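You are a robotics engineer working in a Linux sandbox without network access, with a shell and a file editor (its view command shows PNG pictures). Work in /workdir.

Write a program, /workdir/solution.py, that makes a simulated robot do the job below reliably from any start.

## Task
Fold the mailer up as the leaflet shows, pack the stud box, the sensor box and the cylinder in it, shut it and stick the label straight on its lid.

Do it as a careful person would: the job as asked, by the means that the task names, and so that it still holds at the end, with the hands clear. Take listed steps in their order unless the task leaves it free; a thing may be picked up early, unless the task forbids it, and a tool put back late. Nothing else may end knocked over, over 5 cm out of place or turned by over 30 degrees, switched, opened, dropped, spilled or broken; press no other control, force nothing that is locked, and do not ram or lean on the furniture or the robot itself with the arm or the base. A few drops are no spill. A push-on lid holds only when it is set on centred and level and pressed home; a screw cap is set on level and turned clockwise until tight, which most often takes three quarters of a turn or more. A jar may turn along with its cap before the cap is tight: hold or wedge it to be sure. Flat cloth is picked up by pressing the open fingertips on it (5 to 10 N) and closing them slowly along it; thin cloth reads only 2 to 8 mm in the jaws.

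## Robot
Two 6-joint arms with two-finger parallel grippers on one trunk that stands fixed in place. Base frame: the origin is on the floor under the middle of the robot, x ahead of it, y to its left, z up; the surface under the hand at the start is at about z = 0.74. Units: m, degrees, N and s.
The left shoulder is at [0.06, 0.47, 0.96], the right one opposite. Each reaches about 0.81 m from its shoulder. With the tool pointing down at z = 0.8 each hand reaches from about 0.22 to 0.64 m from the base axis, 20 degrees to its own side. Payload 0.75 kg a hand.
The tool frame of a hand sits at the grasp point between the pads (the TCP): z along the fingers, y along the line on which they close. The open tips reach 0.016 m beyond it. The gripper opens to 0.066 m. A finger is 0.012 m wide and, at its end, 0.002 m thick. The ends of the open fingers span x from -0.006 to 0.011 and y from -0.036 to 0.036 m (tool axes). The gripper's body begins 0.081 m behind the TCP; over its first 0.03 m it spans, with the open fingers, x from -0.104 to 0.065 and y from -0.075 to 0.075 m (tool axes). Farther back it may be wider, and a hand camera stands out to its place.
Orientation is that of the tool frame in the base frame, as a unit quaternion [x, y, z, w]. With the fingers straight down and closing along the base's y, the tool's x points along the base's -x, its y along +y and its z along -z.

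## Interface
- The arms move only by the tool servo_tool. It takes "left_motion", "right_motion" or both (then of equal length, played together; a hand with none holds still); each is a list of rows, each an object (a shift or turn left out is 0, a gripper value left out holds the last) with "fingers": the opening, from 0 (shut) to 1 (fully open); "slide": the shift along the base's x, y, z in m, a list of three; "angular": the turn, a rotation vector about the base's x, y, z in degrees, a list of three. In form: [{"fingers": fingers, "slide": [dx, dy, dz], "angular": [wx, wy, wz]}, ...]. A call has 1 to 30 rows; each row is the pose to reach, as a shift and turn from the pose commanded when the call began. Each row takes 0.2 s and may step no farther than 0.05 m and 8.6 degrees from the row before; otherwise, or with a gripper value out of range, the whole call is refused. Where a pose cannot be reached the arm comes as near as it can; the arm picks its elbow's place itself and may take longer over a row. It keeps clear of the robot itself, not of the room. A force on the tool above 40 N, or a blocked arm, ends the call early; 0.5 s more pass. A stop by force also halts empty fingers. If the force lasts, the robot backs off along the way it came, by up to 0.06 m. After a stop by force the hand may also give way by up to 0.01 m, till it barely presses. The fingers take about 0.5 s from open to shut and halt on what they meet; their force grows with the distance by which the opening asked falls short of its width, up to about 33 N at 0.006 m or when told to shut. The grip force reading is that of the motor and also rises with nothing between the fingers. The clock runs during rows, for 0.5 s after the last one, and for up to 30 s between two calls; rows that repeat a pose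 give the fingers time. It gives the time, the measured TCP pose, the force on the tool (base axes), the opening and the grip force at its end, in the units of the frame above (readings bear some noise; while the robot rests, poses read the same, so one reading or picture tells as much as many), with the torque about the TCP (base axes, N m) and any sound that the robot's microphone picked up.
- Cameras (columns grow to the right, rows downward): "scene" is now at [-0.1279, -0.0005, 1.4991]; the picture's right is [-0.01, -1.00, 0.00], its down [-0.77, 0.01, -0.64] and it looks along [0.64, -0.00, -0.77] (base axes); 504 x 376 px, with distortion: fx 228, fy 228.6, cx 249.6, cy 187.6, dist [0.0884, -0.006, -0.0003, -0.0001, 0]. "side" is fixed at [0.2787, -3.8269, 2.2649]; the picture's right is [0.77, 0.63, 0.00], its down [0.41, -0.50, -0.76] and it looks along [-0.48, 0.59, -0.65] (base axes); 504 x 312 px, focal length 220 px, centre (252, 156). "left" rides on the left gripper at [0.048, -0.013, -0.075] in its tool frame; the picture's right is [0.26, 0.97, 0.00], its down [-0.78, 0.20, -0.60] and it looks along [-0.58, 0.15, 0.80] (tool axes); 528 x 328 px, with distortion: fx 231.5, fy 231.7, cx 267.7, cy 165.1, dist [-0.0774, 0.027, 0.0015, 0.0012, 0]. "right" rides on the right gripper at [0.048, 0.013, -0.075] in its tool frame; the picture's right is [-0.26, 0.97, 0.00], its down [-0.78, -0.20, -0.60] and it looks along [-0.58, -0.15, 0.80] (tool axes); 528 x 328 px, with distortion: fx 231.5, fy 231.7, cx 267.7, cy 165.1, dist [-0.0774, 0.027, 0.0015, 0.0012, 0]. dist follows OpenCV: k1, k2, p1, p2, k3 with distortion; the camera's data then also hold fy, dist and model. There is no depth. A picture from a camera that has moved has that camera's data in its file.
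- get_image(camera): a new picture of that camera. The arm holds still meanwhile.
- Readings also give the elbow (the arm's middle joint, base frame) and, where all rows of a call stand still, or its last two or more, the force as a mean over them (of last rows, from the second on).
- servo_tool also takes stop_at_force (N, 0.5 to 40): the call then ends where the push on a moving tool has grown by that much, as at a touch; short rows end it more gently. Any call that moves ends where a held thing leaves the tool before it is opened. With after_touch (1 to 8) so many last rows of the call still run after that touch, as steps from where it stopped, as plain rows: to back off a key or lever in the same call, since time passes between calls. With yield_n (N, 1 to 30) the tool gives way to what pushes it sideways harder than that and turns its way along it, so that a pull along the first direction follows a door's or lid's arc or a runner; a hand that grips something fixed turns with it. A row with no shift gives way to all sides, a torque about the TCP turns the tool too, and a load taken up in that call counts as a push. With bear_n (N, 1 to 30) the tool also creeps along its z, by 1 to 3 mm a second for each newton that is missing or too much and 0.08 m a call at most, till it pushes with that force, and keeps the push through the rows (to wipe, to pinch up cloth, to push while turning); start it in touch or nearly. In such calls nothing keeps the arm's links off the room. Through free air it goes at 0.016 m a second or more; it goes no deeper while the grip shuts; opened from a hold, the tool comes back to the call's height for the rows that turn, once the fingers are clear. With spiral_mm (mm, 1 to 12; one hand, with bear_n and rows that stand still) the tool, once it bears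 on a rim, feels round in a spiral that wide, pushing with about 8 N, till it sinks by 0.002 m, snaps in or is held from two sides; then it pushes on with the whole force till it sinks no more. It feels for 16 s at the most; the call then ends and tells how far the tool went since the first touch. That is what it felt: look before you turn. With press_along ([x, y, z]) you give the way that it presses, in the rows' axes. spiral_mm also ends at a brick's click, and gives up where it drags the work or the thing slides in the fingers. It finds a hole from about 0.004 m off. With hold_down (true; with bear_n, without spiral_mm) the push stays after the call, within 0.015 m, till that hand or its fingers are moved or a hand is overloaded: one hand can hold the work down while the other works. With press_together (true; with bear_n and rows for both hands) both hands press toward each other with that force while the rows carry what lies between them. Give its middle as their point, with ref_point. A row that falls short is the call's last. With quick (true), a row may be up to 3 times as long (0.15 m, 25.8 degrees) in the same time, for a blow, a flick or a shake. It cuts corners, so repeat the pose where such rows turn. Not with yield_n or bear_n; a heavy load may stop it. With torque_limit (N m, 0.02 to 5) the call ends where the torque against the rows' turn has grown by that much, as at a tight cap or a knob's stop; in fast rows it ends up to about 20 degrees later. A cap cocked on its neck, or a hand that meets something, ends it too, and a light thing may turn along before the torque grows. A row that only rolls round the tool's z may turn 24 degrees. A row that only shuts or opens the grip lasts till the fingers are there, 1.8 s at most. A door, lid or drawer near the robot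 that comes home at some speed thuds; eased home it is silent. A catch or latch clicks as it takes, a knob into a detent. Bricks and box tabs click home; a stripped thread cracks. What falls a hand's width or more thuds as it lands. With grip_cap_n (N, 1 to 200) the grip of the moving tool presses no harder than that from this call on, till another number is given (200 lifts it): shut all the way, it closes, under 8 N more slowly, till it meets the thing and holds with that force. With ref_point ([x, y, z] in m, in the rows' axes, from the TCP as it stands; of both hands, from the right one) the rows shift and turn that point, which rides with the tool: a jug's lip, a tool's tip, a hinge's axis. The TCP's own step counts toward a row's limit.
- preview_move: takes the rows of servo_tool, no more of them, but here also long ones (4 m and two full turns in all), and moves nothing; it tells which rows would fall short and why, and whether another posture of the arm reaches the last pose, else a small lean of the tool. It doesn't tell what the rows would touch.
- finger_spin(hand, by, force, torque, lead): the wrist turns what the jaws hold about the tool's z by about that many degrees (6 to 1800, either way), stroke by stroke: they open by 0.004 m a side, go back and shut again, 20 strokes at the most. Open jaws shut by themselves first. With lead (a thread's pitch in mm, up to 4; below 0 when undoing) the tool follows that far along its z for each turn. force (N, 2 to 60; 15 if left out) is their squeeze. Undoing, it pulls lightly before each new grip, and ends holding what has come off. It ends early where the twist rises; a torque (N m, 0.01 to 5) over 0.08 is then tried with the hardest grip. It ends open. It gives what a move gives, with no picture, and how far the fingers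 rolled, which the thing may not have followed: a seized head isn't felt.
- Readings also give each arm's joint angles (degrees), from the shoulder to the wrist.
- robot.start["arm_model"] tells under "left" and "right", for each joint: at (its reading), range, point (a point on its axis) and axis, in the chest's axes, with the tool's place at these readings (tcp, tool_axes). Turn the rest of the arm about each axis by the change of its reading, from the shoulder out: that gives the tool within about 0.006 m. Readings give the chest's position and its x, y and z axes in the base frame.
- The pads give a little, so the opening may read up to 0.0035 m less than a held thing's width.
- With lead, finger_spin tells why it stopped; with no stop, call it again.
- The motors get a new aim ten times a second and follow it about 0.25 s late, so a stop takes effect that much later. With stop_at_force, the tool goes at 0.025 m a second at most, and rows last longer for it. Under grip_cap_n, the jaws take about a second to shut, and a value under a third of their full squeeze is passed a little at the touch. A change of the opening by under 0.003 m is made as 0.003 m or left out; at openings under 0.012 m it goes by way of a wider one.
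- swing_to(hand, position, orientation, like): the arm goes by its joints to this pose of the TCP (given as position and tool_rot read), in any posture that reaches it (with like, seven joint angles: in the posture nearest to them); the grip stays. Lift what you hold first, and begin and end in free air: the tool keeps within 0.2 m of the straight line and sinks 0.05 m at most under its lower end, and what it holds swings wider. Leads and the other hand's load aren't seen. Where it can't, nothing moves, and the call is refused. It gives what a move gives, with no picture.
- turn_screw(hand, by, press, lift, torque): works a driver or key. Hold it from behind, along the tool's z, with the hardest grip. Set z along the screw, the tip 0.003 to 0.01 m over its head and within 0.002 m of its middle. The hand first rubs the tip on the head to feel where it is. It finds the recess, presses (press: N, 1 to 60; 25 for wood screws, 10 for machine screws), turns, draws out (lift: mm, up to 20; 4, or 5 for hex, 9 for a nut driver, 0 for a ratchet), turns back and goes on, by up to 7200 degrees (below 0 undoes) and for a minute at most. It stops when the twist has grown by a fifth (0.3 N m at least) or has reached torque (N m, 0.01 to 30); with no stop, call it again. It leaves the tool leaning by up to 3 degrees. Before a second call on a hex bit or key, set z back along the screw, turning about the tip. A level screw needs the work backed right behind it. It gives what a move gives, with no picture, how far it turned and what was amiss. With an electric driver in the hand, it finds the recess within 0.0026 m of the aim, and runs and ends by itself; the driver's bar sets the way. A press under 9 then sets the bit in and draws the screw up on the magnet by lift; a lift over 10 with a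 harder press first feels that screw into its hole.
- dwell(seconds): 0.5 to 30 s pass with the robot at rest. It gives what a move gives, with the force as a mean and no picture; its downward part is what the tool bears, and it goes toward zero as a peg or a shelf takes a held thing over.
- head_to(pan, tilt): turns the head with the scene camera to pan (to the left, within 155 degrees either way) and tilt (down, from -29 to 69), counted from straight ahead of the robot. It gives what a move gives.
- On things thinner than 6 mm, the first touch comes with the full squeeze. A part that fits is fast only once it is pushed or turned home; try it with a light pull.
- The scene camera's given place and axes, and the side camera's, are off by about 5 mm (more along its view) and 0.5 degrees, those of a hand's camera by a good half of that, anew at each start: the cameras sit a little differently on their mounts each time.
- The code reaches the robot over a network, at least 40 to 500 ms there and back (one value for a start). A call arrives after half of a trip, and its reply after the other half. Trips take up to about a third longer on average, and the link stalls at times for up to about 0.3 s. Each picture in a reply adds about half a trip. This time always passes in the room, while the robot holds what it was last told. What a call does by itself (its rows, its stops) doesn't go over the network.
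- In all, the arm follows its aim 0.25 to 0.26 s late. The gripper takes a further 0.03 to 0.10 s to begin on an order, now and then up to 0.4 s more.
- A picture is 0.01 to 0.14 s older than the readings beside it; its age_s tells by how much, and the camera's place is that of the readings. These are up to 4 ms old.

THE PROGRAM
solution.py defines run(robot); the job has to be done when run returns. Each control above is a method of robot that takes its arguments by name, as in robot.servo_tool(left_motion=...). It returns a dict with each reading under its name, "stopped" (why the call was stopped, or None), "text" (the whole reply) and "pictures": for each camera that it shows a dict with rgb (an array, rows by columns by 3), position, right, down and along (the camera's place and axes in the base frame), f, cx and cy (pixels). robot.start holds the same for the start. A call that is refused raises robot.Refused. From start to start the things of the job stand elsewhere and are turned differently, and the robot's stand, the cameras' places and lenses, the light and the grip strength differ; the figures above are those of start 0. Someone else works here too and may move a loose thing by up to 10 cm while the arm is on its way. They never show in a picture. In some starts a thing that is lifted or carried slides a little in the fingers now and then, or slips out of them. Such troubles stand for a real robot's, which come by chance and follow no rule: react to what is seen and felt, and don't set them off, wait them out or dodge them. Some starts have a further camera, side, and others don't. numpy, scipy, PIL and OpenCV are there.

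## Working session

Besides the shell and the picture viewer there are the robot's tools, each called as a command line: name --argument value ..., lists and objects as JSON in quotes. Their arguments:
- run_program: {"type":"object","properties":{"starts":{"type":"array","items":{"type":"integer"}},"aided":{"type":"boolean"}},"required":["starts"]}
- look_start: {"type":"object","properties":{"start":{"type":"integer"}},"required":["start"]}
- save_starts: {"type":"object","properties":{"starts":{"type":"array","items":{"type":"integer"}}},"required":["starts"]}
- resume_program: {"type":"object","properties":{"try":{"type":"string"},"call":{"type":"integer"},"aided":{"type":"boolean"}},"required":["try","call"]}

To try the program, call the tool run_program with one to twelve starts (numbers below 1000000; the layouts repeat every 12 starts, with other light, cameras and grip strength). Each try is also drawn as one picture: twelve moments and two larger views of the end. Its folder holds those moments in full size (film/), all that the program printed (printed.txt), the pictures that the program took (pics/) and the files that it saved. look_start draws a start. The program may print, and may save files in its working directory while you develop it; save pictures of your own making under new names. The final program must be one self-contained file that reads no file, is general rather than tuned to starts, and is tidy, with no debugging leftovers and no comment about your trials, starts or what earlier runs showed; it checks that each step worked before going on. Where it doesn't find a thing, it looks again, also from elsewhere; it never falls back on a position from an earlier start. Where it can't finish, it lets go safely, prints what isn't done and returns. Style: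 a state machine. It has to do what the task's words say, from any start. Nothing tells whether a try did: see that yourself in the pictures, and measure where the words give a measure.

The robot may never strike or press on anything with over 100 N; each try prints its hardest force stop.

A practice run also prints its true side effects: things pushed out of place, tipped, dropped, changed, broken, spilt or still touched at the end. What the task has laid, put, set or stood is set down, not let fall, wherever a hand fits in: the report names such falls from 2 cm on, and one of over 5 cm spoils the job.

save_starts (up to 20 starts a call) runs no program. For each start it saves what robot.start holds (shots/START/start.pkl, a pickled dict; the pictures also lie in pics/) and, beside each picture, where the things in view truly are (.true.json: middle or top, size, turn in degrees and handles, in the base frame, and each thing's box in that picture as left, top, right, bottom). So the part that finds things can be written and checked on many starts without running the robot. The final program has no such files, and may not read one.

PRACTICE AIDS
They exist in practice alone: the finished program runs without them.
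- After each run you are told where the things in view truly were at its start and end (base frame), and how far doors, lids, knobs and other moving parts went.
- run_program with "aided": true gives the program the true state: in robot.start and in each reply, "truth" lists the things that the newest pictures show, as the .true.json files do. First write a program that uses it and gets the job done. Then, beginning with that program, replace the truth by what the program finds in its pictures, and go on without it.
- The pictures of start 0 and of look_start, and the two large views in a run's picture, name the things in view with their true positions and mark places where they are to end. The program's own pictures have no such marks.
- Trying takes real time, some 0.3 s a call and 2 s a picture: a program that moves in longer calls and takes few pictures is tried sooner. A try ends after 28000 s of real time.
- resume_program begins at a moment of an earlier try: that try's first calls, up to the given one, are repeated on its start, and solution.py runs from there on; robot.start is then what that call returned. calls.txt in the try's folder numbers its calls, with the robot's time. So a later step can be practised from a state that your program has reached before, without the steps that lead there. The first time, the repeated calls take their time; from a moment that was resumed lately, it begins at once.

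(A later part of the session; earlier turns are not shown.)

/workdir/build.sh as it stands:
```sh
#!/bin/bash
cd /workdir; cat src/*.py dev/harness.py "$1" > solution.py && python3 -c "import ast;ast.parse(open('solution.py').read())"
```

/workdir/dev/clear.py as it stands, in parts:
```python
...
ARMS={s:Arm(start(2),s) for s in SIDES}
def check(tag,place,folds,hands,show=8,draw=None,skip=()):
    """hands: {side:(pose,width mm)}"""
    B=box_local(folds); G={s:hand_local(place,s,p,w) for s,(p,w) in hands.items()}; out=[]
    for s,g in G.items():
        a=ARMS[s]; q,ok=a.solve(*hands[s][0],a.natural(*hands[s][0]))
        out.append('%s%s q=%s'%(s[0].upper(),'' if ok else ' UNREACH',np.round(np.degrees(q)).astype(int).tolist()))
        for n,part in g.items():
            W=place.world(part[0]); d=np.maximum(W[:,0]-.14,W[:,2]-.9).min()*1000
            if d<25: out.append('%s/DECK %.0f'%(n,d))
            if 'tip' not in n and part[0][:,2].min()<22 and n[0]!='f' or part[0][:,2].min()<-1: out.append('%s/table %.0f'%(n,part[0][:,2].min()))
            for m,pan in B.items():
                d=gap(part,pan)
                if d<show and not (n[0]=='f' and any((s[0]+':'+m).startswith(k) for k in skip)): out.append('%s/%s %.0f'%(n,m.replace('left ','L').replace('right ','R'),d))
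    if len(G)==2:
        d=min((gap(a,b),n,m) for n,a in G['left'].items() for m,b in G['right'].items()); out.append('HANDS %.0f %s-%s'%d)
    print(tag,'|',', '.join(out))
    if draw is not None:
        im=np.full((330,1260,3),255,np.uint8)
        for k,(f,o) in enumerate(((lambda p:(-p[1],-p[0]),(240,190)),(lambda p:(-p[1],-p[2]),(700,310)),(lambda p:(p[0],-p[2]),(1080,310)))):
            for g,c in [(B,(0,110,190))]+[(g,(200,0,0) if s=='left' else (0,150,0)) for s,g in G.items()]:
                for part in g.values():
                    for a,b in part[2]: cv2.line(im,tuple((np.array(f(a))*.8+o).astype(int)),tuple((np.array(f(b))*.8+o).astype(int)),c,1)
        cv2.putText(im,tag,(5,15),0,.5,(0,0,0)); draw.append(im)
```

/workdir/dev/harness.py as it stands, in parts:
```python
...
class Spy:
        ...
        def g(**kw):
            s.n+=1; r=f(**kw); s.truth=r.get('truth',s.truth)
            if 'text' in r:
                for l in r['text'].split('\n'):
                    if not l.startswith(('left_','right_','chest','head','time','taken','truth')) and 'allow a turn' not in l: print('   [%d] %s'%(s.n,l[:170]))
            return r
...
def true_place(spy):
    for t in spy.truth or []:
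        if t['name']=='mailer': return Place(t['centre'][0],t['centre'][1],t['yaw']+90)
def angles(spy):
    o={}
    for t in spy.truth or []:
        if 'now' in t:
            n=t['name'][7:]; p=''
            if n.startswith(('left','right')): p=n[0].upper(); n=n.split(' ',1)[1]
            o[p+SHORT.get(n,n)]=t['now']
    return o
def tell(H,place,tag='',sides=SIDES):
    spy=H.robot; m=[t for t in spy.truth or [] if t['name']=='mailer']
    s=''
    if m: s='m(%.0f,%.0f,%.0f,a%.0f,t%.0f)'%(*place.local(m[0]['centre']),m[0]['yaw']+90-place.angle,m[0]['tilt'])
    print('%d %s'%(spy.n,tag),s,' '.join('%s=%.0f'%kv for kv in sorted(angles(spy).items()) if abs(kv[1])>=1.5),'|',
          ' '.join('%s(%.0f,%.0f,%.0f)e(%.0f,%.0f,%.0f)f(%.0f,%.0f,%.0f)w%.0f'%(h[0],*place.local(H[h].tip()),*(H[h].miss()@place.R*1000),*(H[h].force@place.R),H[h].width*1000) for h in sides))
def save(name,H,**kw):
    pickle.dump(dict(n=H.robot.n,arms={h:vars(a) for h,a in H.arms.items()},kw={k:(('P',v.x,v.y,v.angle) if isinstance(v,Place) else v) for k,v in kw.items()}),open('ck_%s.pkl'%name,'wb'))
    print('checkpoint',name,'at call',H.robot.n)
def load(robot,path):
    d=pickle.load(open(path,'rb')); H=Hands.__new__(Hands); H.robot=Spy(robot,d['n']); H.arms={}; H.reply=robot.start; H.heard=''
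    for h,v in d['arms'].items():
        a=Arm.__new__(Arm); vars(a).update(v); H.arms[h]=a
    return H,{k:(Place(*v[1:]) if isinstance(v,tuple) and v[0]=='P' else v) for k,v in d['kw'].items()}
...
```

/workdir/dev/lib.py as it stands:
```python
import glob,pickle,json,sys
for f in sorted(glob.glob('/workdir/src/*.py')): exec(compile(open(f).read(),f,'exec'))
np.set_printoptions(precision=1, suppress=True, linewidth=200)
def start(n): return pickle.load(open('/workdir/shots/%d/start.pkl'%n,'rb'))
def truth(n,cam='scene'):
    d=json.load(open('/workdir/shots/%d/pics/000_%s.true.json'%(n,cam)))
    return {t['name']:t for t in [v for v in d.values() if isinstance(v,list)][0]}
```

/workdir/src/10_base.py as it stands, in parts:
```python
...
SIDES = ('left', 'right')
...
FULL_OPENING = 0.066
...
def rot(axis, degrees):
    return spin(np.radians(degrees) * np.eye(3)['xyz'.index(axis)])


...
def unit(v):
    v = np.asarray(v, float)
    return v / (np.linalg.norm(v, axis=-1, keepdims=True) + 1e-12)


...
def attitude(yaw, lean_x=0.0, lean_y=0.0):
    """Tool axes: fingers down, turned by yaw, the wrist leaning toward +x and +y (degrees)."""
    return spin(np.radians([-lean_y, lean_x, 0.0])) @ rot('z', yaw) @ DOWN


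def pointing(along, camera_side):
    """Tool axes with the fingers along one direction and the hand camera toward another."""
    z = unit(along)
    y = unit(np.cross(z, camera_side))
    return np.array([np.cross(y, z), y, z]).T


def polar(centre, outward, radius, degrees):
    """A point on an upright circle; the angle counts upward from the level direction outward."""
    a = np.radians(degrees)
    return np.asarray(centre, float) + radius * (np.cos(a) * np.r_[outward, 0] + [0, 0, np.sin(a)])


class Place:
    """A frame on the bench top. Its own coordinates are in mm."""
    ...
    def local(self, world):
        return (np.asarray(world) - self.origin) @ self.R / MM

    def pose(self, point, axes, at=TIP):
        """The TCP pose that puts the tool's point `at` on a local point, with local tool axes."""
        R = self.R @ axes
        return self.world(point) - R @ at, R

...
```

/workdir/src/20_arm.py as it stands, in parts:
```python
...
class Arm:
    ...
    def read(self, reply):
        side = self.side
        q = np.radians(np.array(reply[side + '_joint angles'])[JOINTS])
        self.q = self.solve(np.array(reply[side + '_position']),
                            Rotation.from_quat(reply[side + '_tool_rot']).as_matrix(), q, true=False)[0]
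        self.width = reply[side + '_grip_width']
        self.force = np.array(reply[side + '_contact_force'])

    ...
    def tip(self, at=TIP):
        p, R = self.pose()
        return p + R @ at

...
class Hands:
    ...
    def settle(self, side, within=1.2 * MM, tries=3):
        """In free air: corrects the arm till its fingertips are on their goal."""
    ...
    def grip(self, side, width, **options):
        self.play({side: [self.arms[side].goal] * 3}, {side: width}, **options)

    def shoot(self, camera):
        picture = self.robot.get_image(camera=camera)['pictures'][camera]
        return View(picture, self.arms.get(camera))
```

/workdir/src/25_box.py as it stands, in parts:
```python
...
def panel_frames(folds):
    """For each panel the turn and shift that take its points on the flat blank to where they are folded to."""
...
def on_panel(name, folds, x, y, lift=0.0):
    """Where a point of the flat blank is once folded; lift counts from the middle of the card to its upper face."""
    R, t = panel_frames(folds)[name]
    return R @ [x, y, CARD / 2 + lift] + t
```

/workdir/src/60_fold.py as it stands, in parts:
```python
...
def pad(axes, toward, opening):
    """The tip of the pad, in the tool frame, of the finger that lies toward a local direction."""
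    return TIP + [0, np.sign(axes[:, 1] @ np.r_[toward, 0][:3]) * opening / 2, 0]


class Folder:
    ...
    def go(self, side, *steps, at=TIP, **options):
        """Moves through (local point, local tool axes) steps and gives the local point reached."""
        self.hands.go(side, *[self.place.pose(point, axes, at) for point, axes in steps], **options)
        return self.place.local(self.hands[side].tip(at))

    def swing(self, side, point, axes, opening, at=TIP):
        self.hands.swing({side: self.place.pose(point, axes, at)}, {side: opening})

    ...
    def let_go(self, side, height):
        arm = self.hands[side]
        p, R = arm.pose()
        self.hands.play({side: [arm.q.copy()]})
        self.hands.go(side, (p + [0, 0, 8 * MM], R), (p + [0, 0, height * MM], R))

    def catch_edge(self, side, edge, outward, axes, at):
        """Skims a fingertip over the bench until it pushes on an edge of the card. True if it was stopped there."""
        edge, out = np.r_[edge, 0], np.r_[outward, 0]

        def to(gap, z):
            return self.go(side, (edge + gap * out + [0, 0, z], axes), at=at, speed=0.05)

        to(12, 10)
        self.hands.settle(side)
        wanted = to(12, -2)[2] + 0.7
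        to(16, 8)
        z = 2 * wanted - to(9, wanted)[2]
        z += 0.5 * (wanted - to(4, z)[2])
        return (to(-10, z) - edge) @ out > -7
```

View /workdir/pics/m.png

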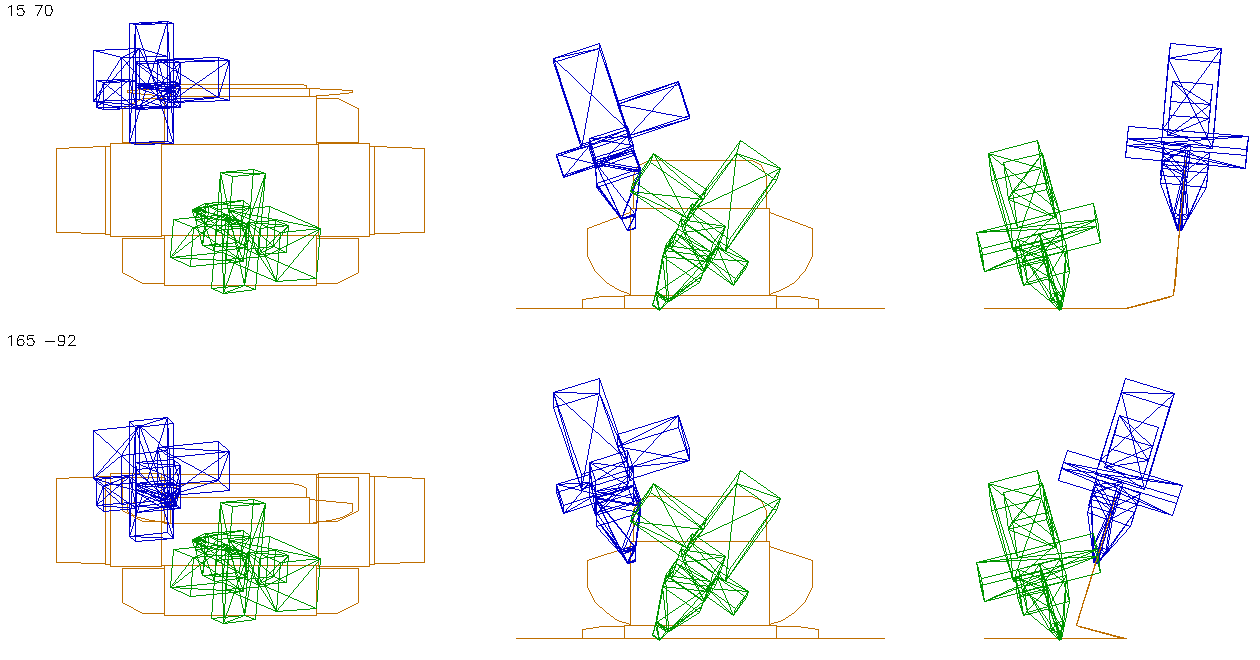

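```bash
cd /workdir && python3 - <<'E'
import re
s=open('dev/clear.py').read()
s=s.replace("def check(tag,place,folds,hands,show=8,draw=None):","def check(tag,place,folds,hands,show=8,draw=None,skip=()):")
s=s.replace("if d<show: out.append(","if d<show and not (n[0]=='f' and any((s[0]+':'+m).startswith(k) for k in skip)): out.append(")
open('dev/clear.py','w').write(s)
E
cat > dev/c1.py <<'E'
exec(open('/workdir/dev/clear.py').read())
P=Place(.31,.02,0); D=[]
def grasp(b,l,steep=72,x=203,y=86):
    f={'back':b,'lid':l}; A=panel_frames(f)['lid'][0]@rot('z',-steep)@pointing([0,-1,0],[-1,0,0])
    return on_panel('lid',f,x,y),A
for hx,hy,lx,ly,yaw in((-35,55,-22,-15,90),(-35,55,-22,-25,90),(-35,40,-20,-20,110),(-35,40,-20,-20,70)):
  hold=P.pose([hx,hy,3],attitude(yaw,lx,ly))
  for b,l in((130,-62),(165,-95)):
    check('%d %d'%(b,l),P,{'back':b,'lid':l},{'left':(P.pose(*grasp(b,l)),3),'right':(hold,0)},show=15,skip=('l:','r:floor','r:front'))
E
python3 dev/c1.py
```

```text
130 -62 | L q=[39, 32, 84, 29, 73, -58], R q=[75, 50, 76, -29, 37, 5], rail/DECK 20, body/DECK 25, HANDS 42 f-tip-rail
165 -95 | L q=[41, 30, 92, 30, 64, -60], R q=[75, 50, 76, -29, 37, 5], rail/DECK 20, body/DECK 25, HANDS 19 f--rail
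130 -62 | L q=[39, 32, 84, 29, 73, -58], R q=[73, 46, 87, -39, 22, 17], rail/DECK 20, body/DECK 22, HANDS 41 f-tip-rail
165 -95 | L q=[41, 30, 92, 30, 64, -60], R q=[73, 46, 87, -39, 22, 17], rail/DECK 20, body/DECK 22, HANDS 32 f--rail
130 -62 | L q=[39, 32, 84, 29, 73, -58], R q=[73, 45, 86, -29, 27, -13], rail/DECK 18, d405/DECK 18, body/DECK 24, HANDS 47 f+tip-rail
165 -95 | L q=[41, 30, 92, 30, 64, -60], R q=[73, 45, 86, -29, 27, -13], rail/DECK 18, d405/DECK 18, body/DECK 24, HANDS 32 f-tip-rail
130 -62 | L q=[39, 32, 84, 29, 73, -58], R q=[73, 45, 86, -29, 27, 26], rail/DECK 23, body/DECK 24, HANDS 48 rail-d405
165 -95 | L q=[41, 30, 92, 30, 64, -60], R q=[73, 45, 86, -29, 27, 26], rail/DECK 23, body/DECK 24, HANDS 21 rail-d405
```

```bash
cd /workdir && cat >> dev/harness.py <<'E'
def look(F):
    F.place=true_place(F.hands.robot) or F.place
def T(F,tag,sides=SIDES): tell(F.hands,F.place,tag,sides)
E
cat > dev/e5.py <<'E'
def run(robot):
    H,d=load(robot,'/workdir/runs/006_start2/ck_cal.pkl'); F=Folder(H,d['P'])
    A=attitude(90,0,-15)
    F.swing('right',[0,-130,50],A,.064); F.hold('right',0,-130,A,.064,4)
    F.place=Place(.315,.02,3); F.go('right',([0,-130,0],A),speed=.05)
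    F.let_go('right',30); look(F); print(F.place)
    save('dragged',H,P=F.place)
    A=attitude(90,-20,-22); F.go('right',([-30,50,30],A),fingers=.0); F.hold('right',-30,50,A,.0); look(F)
    out=unit([163,58]); A=rot('z',20)@attitude(-90,8,12); at=pad(A,out,.04); edge=np.array([219.5,98])
    F.swing('left',np.r_[edge+12*out,60],A,.04,at)
    print(F.catch_edge('left',edge,out,A,at)); T(F,'caught')
    def grasp(b,l,steep=72,x=203,y=86,back=0,lift=0):
        f={'back':b,'lid':l}; A=panel_frames(f)['lid'][0]@rot('z',-steep)@pointing([0,-1,0],[-1,0,0])
        return on_panel('lid',f,x,y,lift)-back*A[:,2],A
    def arc(r,a): return (polar([119.5,93,1.5],[1,0],r,a),rot('y',-.2*a)@rot('z',-20*min(a/60,1))@A)
    for a0,a in ((2,40),(44,85)):
        F.go('left',*[arc(85,b) for b in range(a0,a+1,4)],arc(85,a),at=at,speed=.08); T(F,'a%d'%a,['left'])
    F.go('left',grasp(10,78,lift=14),speed=.06); T(F,'in',['left']); H.grip('left',0); T(F,'pinch')
    save('pinched',H,P=F.place)
    for b,l in ((40,45),(70,10),(100,-27),(130,-62),(150,-82),(165,-95),(130,-75),(90,-48)):
        F.go('left',grasp(b,l),speed=.08); T(F,'crank %d %d'%(b,l))
    H.grip('left',.05); F.go('left',grasp(90,-48,back=100)); T(F,'free',[]); H.shoot('scene')
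    save('back',H,P=F.place)
E
./build.sh dev/e5.py
```

```text
(no output)
```

resume_program --try "006_start2" --call 25 --aided true

```text
start 2: the program crashed; ended at 126 s after 34 calls; force stops 0; side effects: spares box is still touched; picture: runs/018_start2/film.png
truly, at the start (base frame, m): mailer middle [0.291, 0.009, 0.741], turned -95.0 degrees; stud box middle [0.233, 0.347, 0.749], turned -79.0 degrees; mailer inside top [0.295, 0.008, 0.743], turned -95.0 degrees; sensor box middle [0.373, 0.317, 0.748], turned -90.0 degrees; cylinder middle [0.52, 0.319, 0.748], turned 50.0 degrees; label middle [0.449, -0.286, 0.815], turned -99.0 degrees; mailer back wall middle [0.379, 0.0, 0.741], turned to -0.0 degrees (shut 90.0, open 0.0); mailer right outer wall middle [0.279, -0.121, 0.741], turned to -0.0 degrees (shut 90.0, open 0.0); mailer front wall middle [0.204, 0.017, 0.741], turned to 0.0 degrees (shut 90.0, open 0.0); mailer right back ear middle [0.366, -0.119, 0.741], turned to 0.0 degrees (shut 90.0, open 0.0); mailer right wall top middle [0.276, -0.155, 0.741], turned to 0.0 degrees (shut 90.0, open 0.0); mailer right inner wall middle [0.272, -0.189, 0.741], turned to 0.0 degrees (shut 90.0, open 0.0); mailer left outer wall middle [0.303, 0.138, 0.741], turned to -0.0 degrees (shut 90.0, open 0.0); mailer lid middle [0.465, -0.008, 0.741], turned to -0.0 degrees (shut 90.0, open 0.0); mailer left back ear middle [0.389, 0.12, 0.741], turned to 0.0 degrees (shut 90.0, open 0.0); mailer left front ear middle [0.216, 0.136, 0.741], turned to -0.0 degrees (shut 90.0, open 0.0)
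truly, at the end (base frame, m): mailer middle [0.316, 0.025, 0.741], turned -88.0 degrees; stud box middle [0.233, 0.347, 0.749], turned -79.0 degrees; mailer inside top [0.32, 0.025, 0.743], turned -88.0 degrees; sensor box middle [0.373, 0.317, 0.748], turned -90.0 degrees; cylinder middle [0.52, 0.319, 0.748], turned 50.0 degrees; label middle [0.449, -0.286, 0.815], turned -99.0 degrees; mailer front wall middle [0.229, 0.022, 0.742], turned to 0.1 degrees (shut 90.0, open 0.0); mailer left outer wall middle [0.311, 0.155, 0.741], turned to 0.0 degrees (shut 90.0, open 0.0); mailer left front ear middle [0.225, 0.142, 0.742], turned to 0.0 degrees (shut 90.0, open 0.0); mailer left wall top middle [0.31, 0.19, 0.742], turned to -0.0 degrees (shut 90.0, open 0.0); mailer back wall middle [0.404, 0.029, 0.742], turned to 0.0 degrees (shut 90.0, open 0.0); mailer left lid wing middle [0.487, 0.142, 0.742], turned to 0.9 degrees (shut 90.0, open 0.0); mailer left back ear middle [0.398, 0.148, 0.742], turned to 0.0 degrees (shut 90.0, open 0.0); mailer left inner wall middle [0.309, 0.224, 0.742], turned to -0.0 degrees (shut 90.0, open 0.0); mailer lid middle [0.491, 0.032, 0.742], turned to -0.1 degrees (shut 90.0, open 0.0); mailer right front ear middle [0.234, -0.098, 0.742], turned to 0.0 degrees (shut 90.0, open 0.0)
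truly, parts that move: mailer back wall turns from 90 (shut) to 0 (open) degrees: -0 at the start, -0 to 0.8 on the way, 0 at the end; mailer right outer wall turns from 90 (shut) to 0 (open) degrees: -0 at the start, -0 to 0.1 on the way, 0.1 at the end; mailer front wall turns from 90 (shut) to 0 (open) degrees: 0 at the start, 0 to 0.1 on the way, 0.1 at the end; mailer right back ear turns from 90 (shut) to 0 (open) degrees: 0 at the start, 0 to 0 on the way, 0 at the end; mailer right wall top turns from 90 (shut) to 0 (open) degrees: 0 at the start, 0 to 0.4 on the way, 0.4 at the end; mailer right inner wall turns from 90 (shut) to 0 (open) degrees: 0 at the start, 0 to 0 on the way, -0 at the end; mailer left outer wall turns from 90 (shut) to 0 (open) degrees: -0 at the start, -0 to -0 on the way, 0 at the end; mailer lid turns from 90 (shut) to 0 (open) degrees: -0 at the start, -0.1 to 0.2 on the way, -0.1 at the end
 32
True
46 caught m(-0,-1,1,a0,t0)  | l(197,91,7)e(6,3,3)f(11,-5,-3)w40 r(-31,49,7)e(4,9,16)f(0,4,13)w0
47 a40 m(-1,0,1,a0,t0)  | l(166,92,57)e(2,1,1)f(7,-5,-2)w40
48 a85 m(-1,0,1,a0,t0)  | l(108,93,85)e(1,-0,2)f(4,-5,-1)w40
49 in m(-1,0,1,a0,t0)  | l(108,87,98)e(0,1,2)f(-6,4,-1)w40
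50 pinch m(-1,-1,1,a0,t0)  | l(109,86,98)e(1,0,2)f(-5,4,-0)w0 r(-32,49,7)e(3,9,16)f(0,4,14)w0
checkpoint pinched at call 50
51 crank 40 45 m(-1,-1,1,a0,t0)  | l(114,87,127)e(2,1,2)f(-2,0,-3)w0 r(-32,49,7)e(3,9,16)f(-1,3,12)w0
52 crank 70 10 m(-1,-1,1,a0,t0)  | l(94,87,144)e(2,1,1)f(0,0,-3)w0 r(-32,49,7)e(3,9,16)f(0,3,14)w0
53 crank 100 -27 m(-1,-1,1,a0,t0)  | l(73,88,144)e(3,2,1)f(-5,4,-0)w0 r(-31,49,7)e(3,8,16)f(-1,4,13)w0
54 crank 130 -62 m(-1,-1,1,a0,t0)  | l(50,87,129)e(2,1,2)f(1,0,2)w0 r(-31,49,7)e(3,8,16)f(0,4,13)w0
55 crank 150 -82 m(-1,-1,1,a0,t0)  | l(35,86,110)e(2,0,-0)f(5,-4,-1)w0 r(-31,49,7)e(3,8,16)f(-1,3,13)w0
56 crank 165 -95 m(-1,-1,1,a0,t0)  | l(26,86,98)e(2,0,2)f(5,-5,-1)w0 r(-31,49,7)e(3,8,16)f(1,3,14)w0
57 crank 130 -75 m(-1,-1,1,a0,t0)  | l(65,86,120)e(1,0,2)f(-6,5,-0)w0 r(-31,49,7)e(3,8,16)f(-0,3,14)w0
58 crank 90 -48 m(-1,-1,1,a0,t0)  | l(121,89,121)e(2,3,1)f(-10,6,1)w0 r(-31,49,7)e(3,8,16)f(-0,3,14)w0
Traceback (most recent call last):
  File "solution.py", line 754, in run
    H.grip('left',.05); F.go('left',grasp(90,-48,back=100)); T(F,'free',[]); H.shoot('scene')
                        ~~~~^^^^^^^^^^^^^^^^^^^^^^^^^^^^^^^
  File "solution.py", line 645, in go
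    self.hands.go(side, *[self.place.pose(point, axes, at) for point, axes in steps], **options)
    ~~~~~~~~~~~~~^^^^^^^^^^^^^^^^^^^^^^^^^^^^^^^^^^^^^^^^^^^^^^^^^^^^^^^^^^^^^^^^^^^^^^^^^^^^^^^
  File "solution.py", line 289, in go
    self.move({side: poses}, speed, None if fingers is None else {side: fingers}, **options)
    ~~~~~~~~~^^^^^^^^^^^^^^^^^^^^^^^^^^^^^^^^^^^^^^^^^^^^^^^^^^^^^^^^^^^^^^^^^^^^^^^^^^^^^^^
  File "solution.py", line 252, in move
    self.play({side: self.trace(side, poses, speed) for side, poses in paths.items()}, fingers, **options)
                     ~~~~~~~~~~^^^^^^^^^^^^^^^^^^^^
  File "solution.py", line 245, in trace
    raise Trouble('the %s hand cannot reach %s' % (side, np.round(p, 3)))
<run_path>.Trouble: the left hand cannot reach [0.5 0.2 0.9]
```

```bash
cd /workdir && ls -la --time-style=full-iso runs/018_start2 | head; head -c 1500 runs/018_start2/printed.txt | head -8; sed -n 26,50p runs/018_start2/calls.txt | cut -c1-150
```

```text
total 1140
drwxr-xr-x  4 agent agent    4096 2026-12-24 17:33:02.982389574 +0000 .
drwxr-xr-x 21 agent agent    4096 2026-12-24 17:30:50.786395511 +0000 ..
-rw-r--r--  1 agent agent    1227 1970-01-01 00:00:00.000000000 +0000 calls.txt
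-rw-r--r--  1 agent agent    3018 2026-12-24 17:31:16.359653984 +0000 ck_dragged.pkl
-rw-r--r--  1 agent agent    3018 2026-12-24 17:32:13.959668178 +0000 ck_pinched.pkl
drwxr-xr-x  2 agent agent    4096 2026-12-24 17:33:02.950389576 +0000 film
-rw-r--r--  1 agent agent 1089695 1970-01-01 00:00:00.000000000 +0000 film.png
drwxr-xr-x  2 agent agent    4096 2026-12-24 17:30:55.534395298 +0000 pics
-rw-r--r--  1 agent agent    2548 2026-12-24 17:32:38.982390652 +0000 printed.txt
(0.3160, 0.0250, 2.0)
checkpoint dragged at call 32
True
46 caught m(-0,-1,1,a0,t0)  | l(197,91,7)e(6,3,3)f(11,-5,-3)w40 r(-31,49,7)e(4,9,16)f(0,4,13)w0
47 a40 m(-1,0,1,a0,t0)  | l(166,92,57)e(2,1,1)f(7,-5,-2)w40
48 a85 m(-1,0,1,a0,t0)  | l(108,93,85)e(1,-0,2)f(4,-5,-1)w40
49 in m(-1,0,1,a0,t0)  | l(108,87,98)e(0,1,2)f(-6,4,-1)w40
50 pinch m(-1,-1,1,a0,t0)  | l(109,86,98)e(1,0,2)f(-5,4,-0)w0 r(-32,49,7)e(3,9,16)f(0,4,14)w0
26 61.0 s servo_tool
27 62.6 s servo_tool
28 64.2 s servo_tool
29 66.0 s servo_tool
30 68.3 s servo_tool
31 69.7 s servo_tool
32 71.3 s servo_tool
33 74.2 s servo_tool
34 75.6 s servo_tool
35 77.3 s servo_tool
36 79.0 s servo_tool
37 84.3 s servo_tool
38 86.5 s servo_tool
39 87.9 s servo_tool
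40 89.4 s servo_tool
41 90.8 s servo_tool
42 92.5 s servo_tool
43 94.1 s servo_tool
44 95.5 s servo_tool
45 97.0 s servo_tool
46 98.6 s servo_tool
47 102.0 s servo_tool
48 105.7 s servo_tool
49 107.5 s servo_tool
50 109.6 s servo_tool
```

```bash
cd /workdir && cat > dev/e6.py <<'E'
def run(robot):
    H,d=load(robot,'/workdir/runs/018_start2/ck_dragged.pkl'); F=Folder(H,d['P'])
    A=attitude(90,-20,-22); F.go('right',([-30,50,30],A),fingers=.0); F.hold('right',-30,50,A,.0); look(F)
    o2=unit([163,58]); out=np.r_[o2,0]; edge=np.array([218.5,101,0]); first=True
    for name,lx,ly in (('close',6,3),('slide',6,3),('close',6,12),('slide',6,12),('close',15,15),('slide',15,15),('close',0,0),('slide',0,0)):
        look(F); A=rot('z',20)@attitude(-90,lx,ly); at=pad(A,o2,.05)
        def to(gap,z,**k): return F.go('left',(edge+gap*out+[0,0,z],A),at=at,speed=.05,**k)
        def rel(p): return '(%.1f,%.1f)'%((p-edge)@out,p[2])
        try:
            if first: F.swing('left',edge+5*out+[0,0,40],A,.05,at); first=False
            to(5,10,fingers=.05); H.settle('left')
            s=rel(to(5,-3))
            if name=='close':
                H.grip('left',.02); s+=rel(F.place.local(H['left'].tip(pad(A,o2,H['left'].width)))); g=5
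            else: s+=rel(to(-11,-2)); g=-11
            to(g,16); a=angles(H.robot); s+=rel(F.place.local(H['left'].tip(pad(A,o2,H['left'].width))))
            print(name,lx,ly,s,'B=%.1f lid=%.1f'%(a['B'],a['lid']),'f',H['left'].force)
            to(g+25,16,fingers=.05)
        except Trouble as e: print(name,lx,ly,e)
E
./build.sh dev/e6.py
```

```text
(no output)
```

resume_program --try "018_start2" --call 32 --aided true

```text
start 2: the program ran to its end; ended at 180 s after 63 calls; force stops 0; side effects: spares box is still touched; picture: runs/019_start2/film.png
truly, at the start (base frame, m): mailer middle [0.291, 0.009, 0.741], turned -95.0 degrees; stud box middle [0.233, 0.347, 0.749], turned -79.0 degrees; mailer inside top [0.295, 0.008, 0.743], turned -95.0 degrees; sensor box middle [0.373, 0.317, 0.748], turned -90.0 degrees; cylinder middle [0.52, 0.319, 0.748], turned 50.0 degrees; label middle [0.449, -0.286, 0.815], turned -99.0 degrees; mailer back wall middle [0.379, 0.0, 0.741], turned to -0.0 degrees (shut 90.0, open 0.0); mailer right outer wall middle [0.279, -0.121, 0.741], turned to -0.0 degrees (shut 90.0, open 0.0); mailer front wall middle [0.204, 0.017, 0.741], turned to 0.0 degrees (shut 90.0, open 0.0); mailer right back ear middle [0.366, -0.119, 0.741], turned to 0.0 degrees (shut 90.0, open 0.0); mailer right wall top middle [0.276, -0.155, 0.741], turned to 0.0 degrees (shut 90.0, open 0.0); mailer right inner wall middle [0.272, -0.189, 0.741], turned to 0.0 degrees (shut 90.0, open 0.0); mailer left outer wall middle [0.303, 0.138, 0.741], turned to -0.0 degrees (shut 90.0, open 0.0); mailer lid middle [0.465, -0.008, 0.741], turned to -0.0 degrees (shut 90.0, open 0.0); mailer left back ear middle [0.389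, 0.12, 0.741], turned to 0.0 degrees (shut 90.0, open 0.0); mailer left front ear middle [0.216, 0.136, 0.741], turned to -0.0 degrees (shut 90.0, open 0.0)
truly, at the end (base frame, m): mailer middle [0.314, 0.026, 0.741], turned -86.0 degrees; stud box middle [0.233, 0.347, 0.749], turned -79.0 degrees; mailer inside top [0.318, 0.026, 0.743], turned -86.0 degrees; sensor box middle [0.373, 0.317, 0.748], turned -90.0 degrees; cylinder middle [0.52, 0.319, 0.748], turned 50.0 degrees; label middle [0.449, -0.286, 0.815], turned -99.0 degrees; mailer left lid wing middle [0.481, 0.147, 0.742], turned to 0.0 degrees (shut 90.0, open 0.0); mailer front wall middle [0.226, 0.02, 0.742], turned to 0.3 degrees (shut 90.0, open 0.0); mailer left outer wall middle [0.305, 0.155, 0.742], turned to 0.2 degrees (shut 90.0, open 0.0); mailer left front ear middle [0.219, 0.139, 0.742], turned to 0.2 degrees (shut 90.0, open 0.0); mailer lid middle [0.488, 0.037, 0.742], turned to -0.0 degrees (shut 90.0, open 0.0); mailer tuck flap middle [0.57, 0.043, 0.742], turned to 0.4 degrees (shut 90.0, open 0.0); mailer left wall top middle [0.302, 0.19, 0.742], turned to -0.0 degrees (shut 90.0, open 0.0); mailer back wall middle [0.402, 0.032, 0.742], turned to -0.0 degrees (shut 90.0, open 0.0); mailer left back ear middle [0.392, 0.151, 0.742], turned to 0.2 degrees (shut 90.0, open 0.0); mailer left inner wall middle [0.3, 0.224, 0.742], turned to -0.0 degrees (shut 90.0, open 0.0)
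truly, parts that move: mailer back wall turns from 90 (shut) to 0 (open) degrees: -0 at the start, -0 to 4.8 on the way, -0 at the end; mailer right outer wall turns from 90 (shut) to 0 (open) degrees: -0 at the start, -0 to -0 on the way, 0 at the end; mailer front wall turns from 90 (shut) to 0 (open) degrees: 0 at the start, 0 to 0.3 on the way, 0.3 at the end; mailer right back ear turns from 90 (shut) to 0 (open) degrees: 0 at the start, 0 to 0 on the way, 0 at the end; mailer right wall top turns from 90 (shut) to 0 (open) degrees: 0 at the start, 0 to 0.4 on the way, 0.4 at the end; mailer right inner wall turns from 90 (shut) to 0 (open) degrees: 0 at the start, 0 to 0 on the way, -0 at the end; mailer left outer wall turns from 90 (shut) to 0 (open) degrees: -0 at the start, -0 to 0.3 on the way, 0.2 at the end; mailer lid turns from 90 (shut) to 0 (open) degrees: -0 at the start, -0.1 to 3.2 on the way, -0 at the end
close 6 3 (5.6,0.9)(-4.6,1.6)(-6.5,14.0) B=2.9 lid=1.9 f [ 1.9  1.4 -2.9]
slide 6 3 (5.4,0.5)(-3.7,1.0)(-4.0,15.8) B=3.5 lid=2.5 f [ 8.4 -2.2 -2.6]
close 6 12 (4.8,1.9)(-3.9,2.5)(-5.0,21.7) B=4.8 lid=3.2 f [ 5.1 -1.2 -3.1]
slide 6 12 (3.9,1.8)(-3.6,4.1)(-4.4,18.6) B=3.9 lid=3.0 f [ 5.3  1.  -3.2]
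close 15 15 (7.4,2.2)(-3.3,2.4)(-4.0,19.0) B=4.0 lid=2.8 f [ 9.6 -3.4 -3.5]
slide 15 15 (5.0,2.4)(-3.2,2.7)(-3.5,18.6) B=4.0 lid=2.8 f [11.6 -3.3 -2.3]
close 0 0 (6.9,3.5)(-11.5,3.2)(-13.0,14.5) B=-0.0 lid=-0.0 f [ 1.6 -0.6 -2.5]
slide 0 0 (7.5,3.1)(-5.9,3.7)(-10.6,16.2) B=-0.0 lid=0.0 f [ 1.3  0.5 -3.6]
```

```bash
cd /workdir && python3 - <<'E'
s=open('src/60_fold.py').read()
i=s.index('    def catch_edge')
s=s[:i]+'''    def catch_edge(self, side, edge, outward, axes):
        """Sets a fingertip on the bench beside an edge of the card and closes it against that edge.

        Gives the point of the tool that now bears on the edge."""
        start, at = np.r_[edge + 5 * np.asarray(outward), 0], pad(axes, outward, FULL_OPENING)
        self.go(side, (start + [0, 0, 10], axes), at=at, fingers=FULL_OPENING)
        self.hands.settle(side)
        self.go(side, (start + [0, 0, -3], axes), at=at, speed=0.05)
        self.hands.grip(side, 0.034)
        return pad(axes, outward, 0.034)
'''
open('src/60_fold.py','w').write(s)
E
cat > dev/e5.py <<'E'
def run(robot):
    H,d=load(robot,'/workdir/runs/018_start2/ck_dragged.pkl'); F=Folder(H,d['P'])
    A=attitude(90,-20,-22); F.go('right',([-30,50,30],A),fingers=.0); F.hold('right',-30,50,A,.0); look(F)
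    out=unit([163,58]); A=rot('z',20)@attitude(-90,10,15); edge=np.array([218.5,101])
    F.swing('left',np.r_[edge,50],A,.066,pad(A,out,.066))
    at=F.catch_edge('left',edge,out,A); T(F,'caught')
    def grasp(b,l,steep=72,x=203,y=86,back=0,lift=0):
        f={'back':b,'lid':l}; A=panel_frames(f)['lid'][0]@rot('z',-steep)@pointing([0,-1,0],[-1,0,0])
        return on_panel('lid',f,x,y,lift)-back*A[:,2],A
    def arc(r,a): return (polar([119.5,96,1.5],[1,0],r,a),rot('y',-.2*a)@rot('z',-20*min(a/60,1))@A)
    for a0,a in ((2,40),(44,85)):
        F.go('left',*[arc(86,b) for b in range(a0,a+1,4)],arc(86,a),at=at,speed=.08); T(F,'a%d'%a,['left'])
    F.go('left',grasp(10,78,lift=12),speed=.06); T(F,'in',['left']); H.grip('left',0); T(F,'pinch')
    save('pinched',H,P=F.place)
    for b,l in ((40,45),(70,10),(100,-27),(130,-62),(150,-82),(165,-95),(130,-72),(95,-45)):
        F.go('left',grasp(b,l),speed=.08); T(F,'crank %d %d'%(b,l))
    H.grip('left',.05); F.go('left',grasp(95,-45,x=220,y=170)); T(F,'free',[]); H.shoot('scene')
    save('back',H,P=F.place)
E
./build.sh dev/e5.py
```

```text
(no output)
```

resume_program --try "018_start2" --call 32 --aided true

```text
start 2: the program crashed; ended at 80 s after 5 calls; force stops 0; side effects: spares box is still touched; picture: runs/020_start2/film.png
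truly, at the start (base frame, m): mailer middle [0.291, 0.009, 0.741], turned -95.0 degrees; stud box middle [0.233, 0.347, 0.749], turned -79.0 degrees; mailer inside top [0.295, 0.008, 0.743], turned -95.0 degrees; sensor box middle [0.373, 0.317, 0.748], turned -90.0 degrees; cylinder middle [0.52, 0.319, 0.748], turned 50.0 degrees; label middle [0.449, -0.286, 0.815], turned -99.0 degrees; mailer back wall middle [0.379, 0.0, 0.741], turned to -0.0 degrees (shut 90.0, open 0.0); mailer right outer wall middle [0.279, -0.121, 0.741], turned to -0.0 degrees (shut 90.0, open 0.0); mailer front wall middle [0.204, 0.017, 0.741], turned to 0.0 degrees (shut 90.0, open 0.0); mailer right back ear middle [0.366, -0.119, 0.741], turned to 0.0 degrees (shut 90.0, open 0.0); mailer right wall top middle [0.276, -0.155, 0.741], turned to 0.0 degrees (shut 90.0, open 0.0); mailer right inner wall middle [0.272, -0.189, 0.741], turned to 0.0 degrees (shut 90.0, open 0.0); mailer left outer wall middle [0.303, 0.138, 0.741], turned to -0.0 degrees (shut 90.0, open 0.0); mailer lid middle [0.465, -0.008, 0.741], turned to -0.0 degrees (shut 90.0, open 0.0); mailer left back ear middle [0.389, 0.12, 0.741], turned to 0.0 degrees (shut 90.0, open 0.0); mailer left front ear middle [0.216, 0.136, 0.741], turned to -0.0 degrees (shut 90.0, open 0.0)
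truly, at the end (base frame, m): mailer middle [0.316, 0.027, 0.741], turned -88.0 degrees; stud box middle [0.233, 0.347, 0.749], turned -79.0 degrees; mailer inside top [0.32, 0.027, 0.743], turned -88.0 degrees; sensor box middle [0.373, 0.317, 0.748], turned -90.0 degrees; cylinder middle [0.52, 0.319, 0.748], turned 50.0 degrees; label middle [0.449, -0.286, 0.815], turned -99.0 degrees; mailer front wall middle [0.228, 0.024, 0.742], turned to 0.1 degrees (shut 90.0, open 0.0); mailer left outer wall middle [0.312, 0.156, 0.741], turned to 0.0 degrees (shut 90.0, open 0.0); mailer left front ear middle [0.225, 0.144, 0.742], turned to 0.0 degrees (shut 90.0, open 0.0); mailer left wall top middle [0.311, 0.191, 0.742], turned to 0.0 degrees (shut 90.0, open 0.0); mailer back wall middle [0.404, 0.029, 0.741], turned to -0.0 degrees (shut 90.0, open 0.0); mailer left back ear middle [0.399, 0.149, 0.742], turned to 0.0 degrees (shut 90.0, open 0.0); mailer left inner wall middle [0.31, 0.226, 0.742], turned to -0.0 degrees (shut 90.0, open 0.0); mailer right front ear middle [0.233, -0.096, 0.742], turned to 0.0 degrees (shut 90.0, open 0.0); mailer right outer wall middle [0.32, -0.103, 0.742], turned to 0.0 degrees (shut 90.0, open 0.0); mailer right back ear middle [0.406, -0.091, 0.742], turned to 0.0 degrees (shut 90.0, open 0.0)
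truly, parts that move: mailer back wall turns from 90 (shut) to 0 (open) degrees: -0 at the start, -0 to -0 on the way, -0 at the end; mailer right outer wall turns from 90 (shut) to 0 (open) degrees: -0 at the start, -0 to -0 on the way, 0 at the end; mailer front wall turns from 90 (shut) to 0 (open) degrees: 0 at the start, 0 to 0.1 on the way, 0.1 at the end; mailer right back ear turns from 90 (shut) to 0 (open) degrees: 0 at the start, 0 to 0 on the way, 0 at the end; mailer right wall top turns from 90 (shut) to 0 (open) degrees: 0 at the start, 0 to 0.4 on the way, 0.4 at the end; mailer right inner wall turns from 90 (shut) to 0 (open) degrees: 0 at the start, 0 to 0 on the way, -0 at the end; mailer left outer wall turns from 90 (shut) to 0 (open) degrees: -0 at the start, -0 to -0 on the way, 0 at the end; mailer lid turns from 90 (shut) to 0 (open) degrees: -0 at the start, -0 to -0 on the way, 0 at the end
   [37] right hand out of reach, approached as far as the arm can: row 3 (row 3: the arm would meet the robot's body; short by 0.006 m and 1.0 degrees)
Traceback (most recent call last):
  File "solution.py", line 731, in run
    A=attitude(90,-20,-22); F.go('right',([-30,50,30],A),fingers=.0); F.hold('right',-30,50,A,.0); look(F)
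                                                                      ~~~~~~^^^^^^^^^^^^^^^^^^^^^
  File "solution.py", line 656, in hold
    self.hands.press(side, np.array([0, 0, -force]))
    ~~~~~~~~~~~~~~~~^^^^^^^^^^^^^^^^^^^^^^^^^^^^^^^^
  File "solution.py", line 319, in press
    self.play({side: [arm.goal + bend * f for f in np.arange(1, rows + 1) / rows]})
    ~~~~~~~~~^^^^^^^^^^^^^^^^^^^^^^^^^^^^^^^^^^^^^^^^^^^^^^^^^^^^^^^^^^^^^^^^^^^^^^
  File "solution.py", line 286, in play
    raise Trouble('a move was cut short: %s' % (self.reply["stopped"] or "out of reach"))
<run_path>.Trouble: a move was cut short: out of reach
```

```bash
cd /workdir && python3 - <<'E'
s=open('dev/e5.py').read()
s=s.replace("A=attitude(90,-20,-22); F.go('right',([-30,50,30],A),fingers=.0); F.hold('right',-30,50,A,.0)","A0=attitude(90,-12,-22); F.go('right',([-15,50,30],A0),fingers=.0); F.hold('right',-15,50,A0,.0)")
s=s.replace("""(100,-27),(130,-62),(150,-82),(165,-95),(130,-72),(95,-45)):
""","""(100,-32),(125,-62),(145,-80),(165,-95),(130,-72),(95,-45)):
        if b==145:
            F.let_go('right',15); F.go('right',([-30,-90,70],A0)); T(F,'holder off')
""")
open('dev/e5.py','w').write(s)
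E
./build.sh dev/e5.py
```

```text
(no output)
```

resume_program --try "018_start2" --call 32 --aided true

```text
start 2: the program ran to its end; ended at 126 s after 27 calls; force stops 0; side effects: none; picture: runs/021_start2/film.png
truly, at the start (base frame, m): mailer middle [0.291, 0.009, 0.741], turned -95.0 degrees; stud box middle [0.233, 0.347, 0.749], turned -79.0 degrees; mailer inside top [0.295, 0.008, 0.743], turned -95.0 degrees; sensor box middle [0.373, 0.317, 0.748], turned -90.0 degrees; cylinder middle [0.52, 0.319, 0.748], turned 50.0 degrees; label middle [0.449, -0.286, 0.815], turned -99.0 degrees; mailer back wall middle [0.379, 0.0, 0.741], turned to -0.0 degrees (shut 90.0, open 0.0); mailer right outer wall middle [0.279, -0.121, 0.741], turned to -0.0 degrees (shut 90.0, open 0.0); mailer front wall middle [0.204, 0.017, 0.741], turned to 0.0 degrees (shut 90.0, open 0.0); mailer right back ear middle [0.366, -0.119, 0.741], turned to 0.0 degrees (shut 90.0, open 0.0); mailer right wall top middle [0.276, -0.155, 0.741], turned to 0.0 degrees (shut 90.0, open 0.0); mailer right inner wall middle [0.272, -0.189, 0.741], turned to 0.0 degrees (shut 90.0, open 0.0); mailer left outer wall middle [0.303, 0.138, 0.741], turned to -0.0 degrees (shut 90.0, open 0.0); mailer lid middle [0.465, -0.008, 0.741], turned to -0.0 degrees (shut 90.0, open 0.0); mailer left back ear middle [0.389, 0.12, 0.741], turned to 0.0 degrees (shut 90.0, open 0.0); mailer left front ear middle [0.216, 0.136, 0.741], turned to -0.0 degrees (shut 90.0, open 0.0)
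truly, at the end (base frame, m): mailer middle [0.315, 0.025, 0.742], turned -88.0 degrees; stud box middle [0.233, 0.347, 0.749], turned -79.0 degrees; mailer inside top [0.319, 0.025, 0.743], turned -88.0 degrees; sensor box middle [0.373, 0.317, 0.748], turned -90.0 degrees; cylinder middle [0.52, 0.319, 0.748], turned 50.0 degrees; label middle [0.449, -0.286, 0.815], turned -99.0 degrees; mailer right outer wall middle [0.32, -0.105, 0.742], turned to 0.1 degrees (shut 90.0, open 0.0); mailer right front ear middle [0.233, -0.098, 0.742], turned to 0.0 degrees (shut 90.0, open 0.0); mailer right inner wall middle [0.322, -0.174, 0.742], turned to -0.0 degrees (shut 90.0, open 0.0); mailer front wall middle [0.227, 0.022, 0.742], turned to 0.1 degrees (shut 90.0, open 0.0); mailer right back ear middle [0.406, -0.091, 0.742], turned to 0.0 degrees (shut 90.0, open 0.0); mailer left back ear middle [0.397, 0.148, 0.742], turned to 0.0 degrees (shut 90.0, open 0.0); mailer left lid wing middle [0.485, 0.142, 0.742], turned to 1.0 degrees (shut 90.0, open 0.0); mailer back wall middle [0.403, 0.029, 0.742], turned to -0.0 degrees (shut 90.0, open 0.0); mailer left wall top middle [0.309, 0.19, 0.742], turned to -0.0 degrees (shut 90.0, open 0.0); mailer left inner wall middle [0.307, 0.224, 0.742], turned to -0.0 degrees (shut 90.0, open 0.0)
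truly, parts that move: mailer back wall turns from 90 (shut) to 0 (open) degrees: -0 at the start, -0 to -0 on the way, -0 at the end; mailer right outer wall turns from 90 (shut) to 0 (open) degrees: -0 at the start, -0 to 0.2 on the way, 0.1 at the end; mailer front wall turns from 90 (shut) to 0 (open) degrees: 0 at the start, 0 to 0.1 on the way, 0.1 at the end; mailer right back ear turns from 90 (shut) to 0 (open) degrees: 0 at the start, 0 to 0 on the way, 0 at the end; mailer right wall top turns from 90 (shut) to 0 (open) degrees: 0 at the start, 0 to 0.4 on the way, 0.3 at the end; mailer right inner wall turns from 90 (shut) to 0 (open) degrees: 0 at the start, 0 to 0 on the way, -0 at the end; mailer left outer wall turns from 90 (shut) to 0 (open) degrees: -0 at the start, -0 to -0 on the way, 0 at the end; mailer lid turns from 90 (shut) to 0 (open) degrees: -0 at the start, -0 to 0.1 on the way, 0 at the end
41 caught m(-1,-1,1,a0,t0)  | l(198,95,5)e(6,3,3)f(4,1,5)w35 r(-17,49,7)e(2,9,16)f(1,4,12)w0
42 a40 m(-1,-1,1,a0,t0)  | l(169,94,56)e(0,0,-2)f(6,-5,-1)w34
43 a85 m(-1,-1,1,a0,t0)  | l(111,96,85)e(1,-0,-0)f(5,-4,-1)w34
44 in m(-1,-1,1,a0,t0)  | l(109,87,96)e(-0,1,-0)f(-4,3,0)w34
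45 pinch m(-1,-1,1,a0,t0)  | l(110,86,97)e(1,0,1)f(-4,3,0)w0 r(-17,49,7)e(2,9,16)f(1,3,13)w0
checkpoint pinched at call 45
46 crank 40 45 m(-1,-1,1,a0,t0)  | l(112,86,124)e(0,-0,-2)f(-0,0,-3)w0 r(-17,49,7)e(2,9,16)f(1,3,13)w0
47 crank 70 10 m(-1,-1,1,a0,t0)  | l(94,86,142)e(1,0,-1)f(-0,-1,-2)w0 r(-17,49,7)e(2,9,16)f(0,3,13)w0
48 crank 100 -32 m(-1,-1,1,a0,t0)  | l(78,87,141)e(1,1,-0)f(-5,3,-0)w0 r(-17,49,7)e(2,9,16)f(1,2,13)w0
49 crank 125 -62 m(-1,-1,1,a0,t0)  | l(59,85,127)e(0,-1,-1)f(-0,-1,1)w0 r(-17,49,7)e(2,9,16)f(1,3,14)w0
52 holder off m(-1,-1,2,a0,t0)  | l(57,86,125)e(-1,0,-2)f(1,0,1)w0 r(-29,-93,69)e(1,-3,-1)f(2,4,-2)w0
53 crank 145 -80 m(-1,-1,2,a0,t0)  | l(42,86,112)e(2,0,-2)f(6,-5,-2)w0 r(-29,-93,69)e(1,-3,-1)f(3,5,-2)w0
54 crank 165 -95 m(-1,-1,2,a0,t0)  | l(26,86,95)e(2,0,-2)f(4,-5,-1)w0 r(-29,-93,69)e(1,-3,-1)f(3,3,-2)w0
55 crank 130 -72 m(-1,-1,2,a0,t0)  | l(61,86,119)e(1,0,-1)f(-6,5,-1)w0 r(-29,-94,69)e(1,-4,-1)f(2,3,-2)w0
56 crank 95 -45 m(-1,-1,2,a0,t0)  | l(106,85,129)e(1,-1,0)f(-8,4,-0)w0 r(-29,-94,70)e(1,-4,-0)f(2,2,-3)w0
58 free m(-1,-1,2,a0,t0)  | 
checkpoint back at call 59
```

```bash
cd /workdir && cat > dev/e6.py <<'E'
def run(robot):
    H,d=load(robot,'/workdir/runs/018_start2/ck_dragged.pkl'); F=Folder(H,d['P'])
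    A0=attitude(90,-12,-22); F.go('right',([-15,50,30],A0),fingers=.0); F.hold('right',-15,50,A0,.0); look(F)
    out=unit([163,58]); A=rot('z',20)@attitude(-90,10,15); edge=np.array([218.5,101])
    F.swing('left',np.r_[edge,50],A,.066,pad(A,out,.066))
    at=F.catch_edge('left',edge,out,A); H.shoot('left'); save('caught',H,P=F.place)
    def arc(r,a): return (polar([119.5,96,1.5],[1,0],r,a),rot('y',-.2*a)@rot('z',-20*min(a/60,1))@A)
    for a in (2,6,10,16,22,30,40):
        p=F.go('left',arc(86,a),at=at,speed=.08); g=angles(H.robot); print(a,p,arc(86,a)[0],H['left'].force,'%.1f'%(H['left'].width*1000),{k:g.get(k) for k in('B','lid','Lw')})
        if a in(6,16): H.shoot('left')
E
./build.sh dev/e6.py
```

```text
(no output)
```

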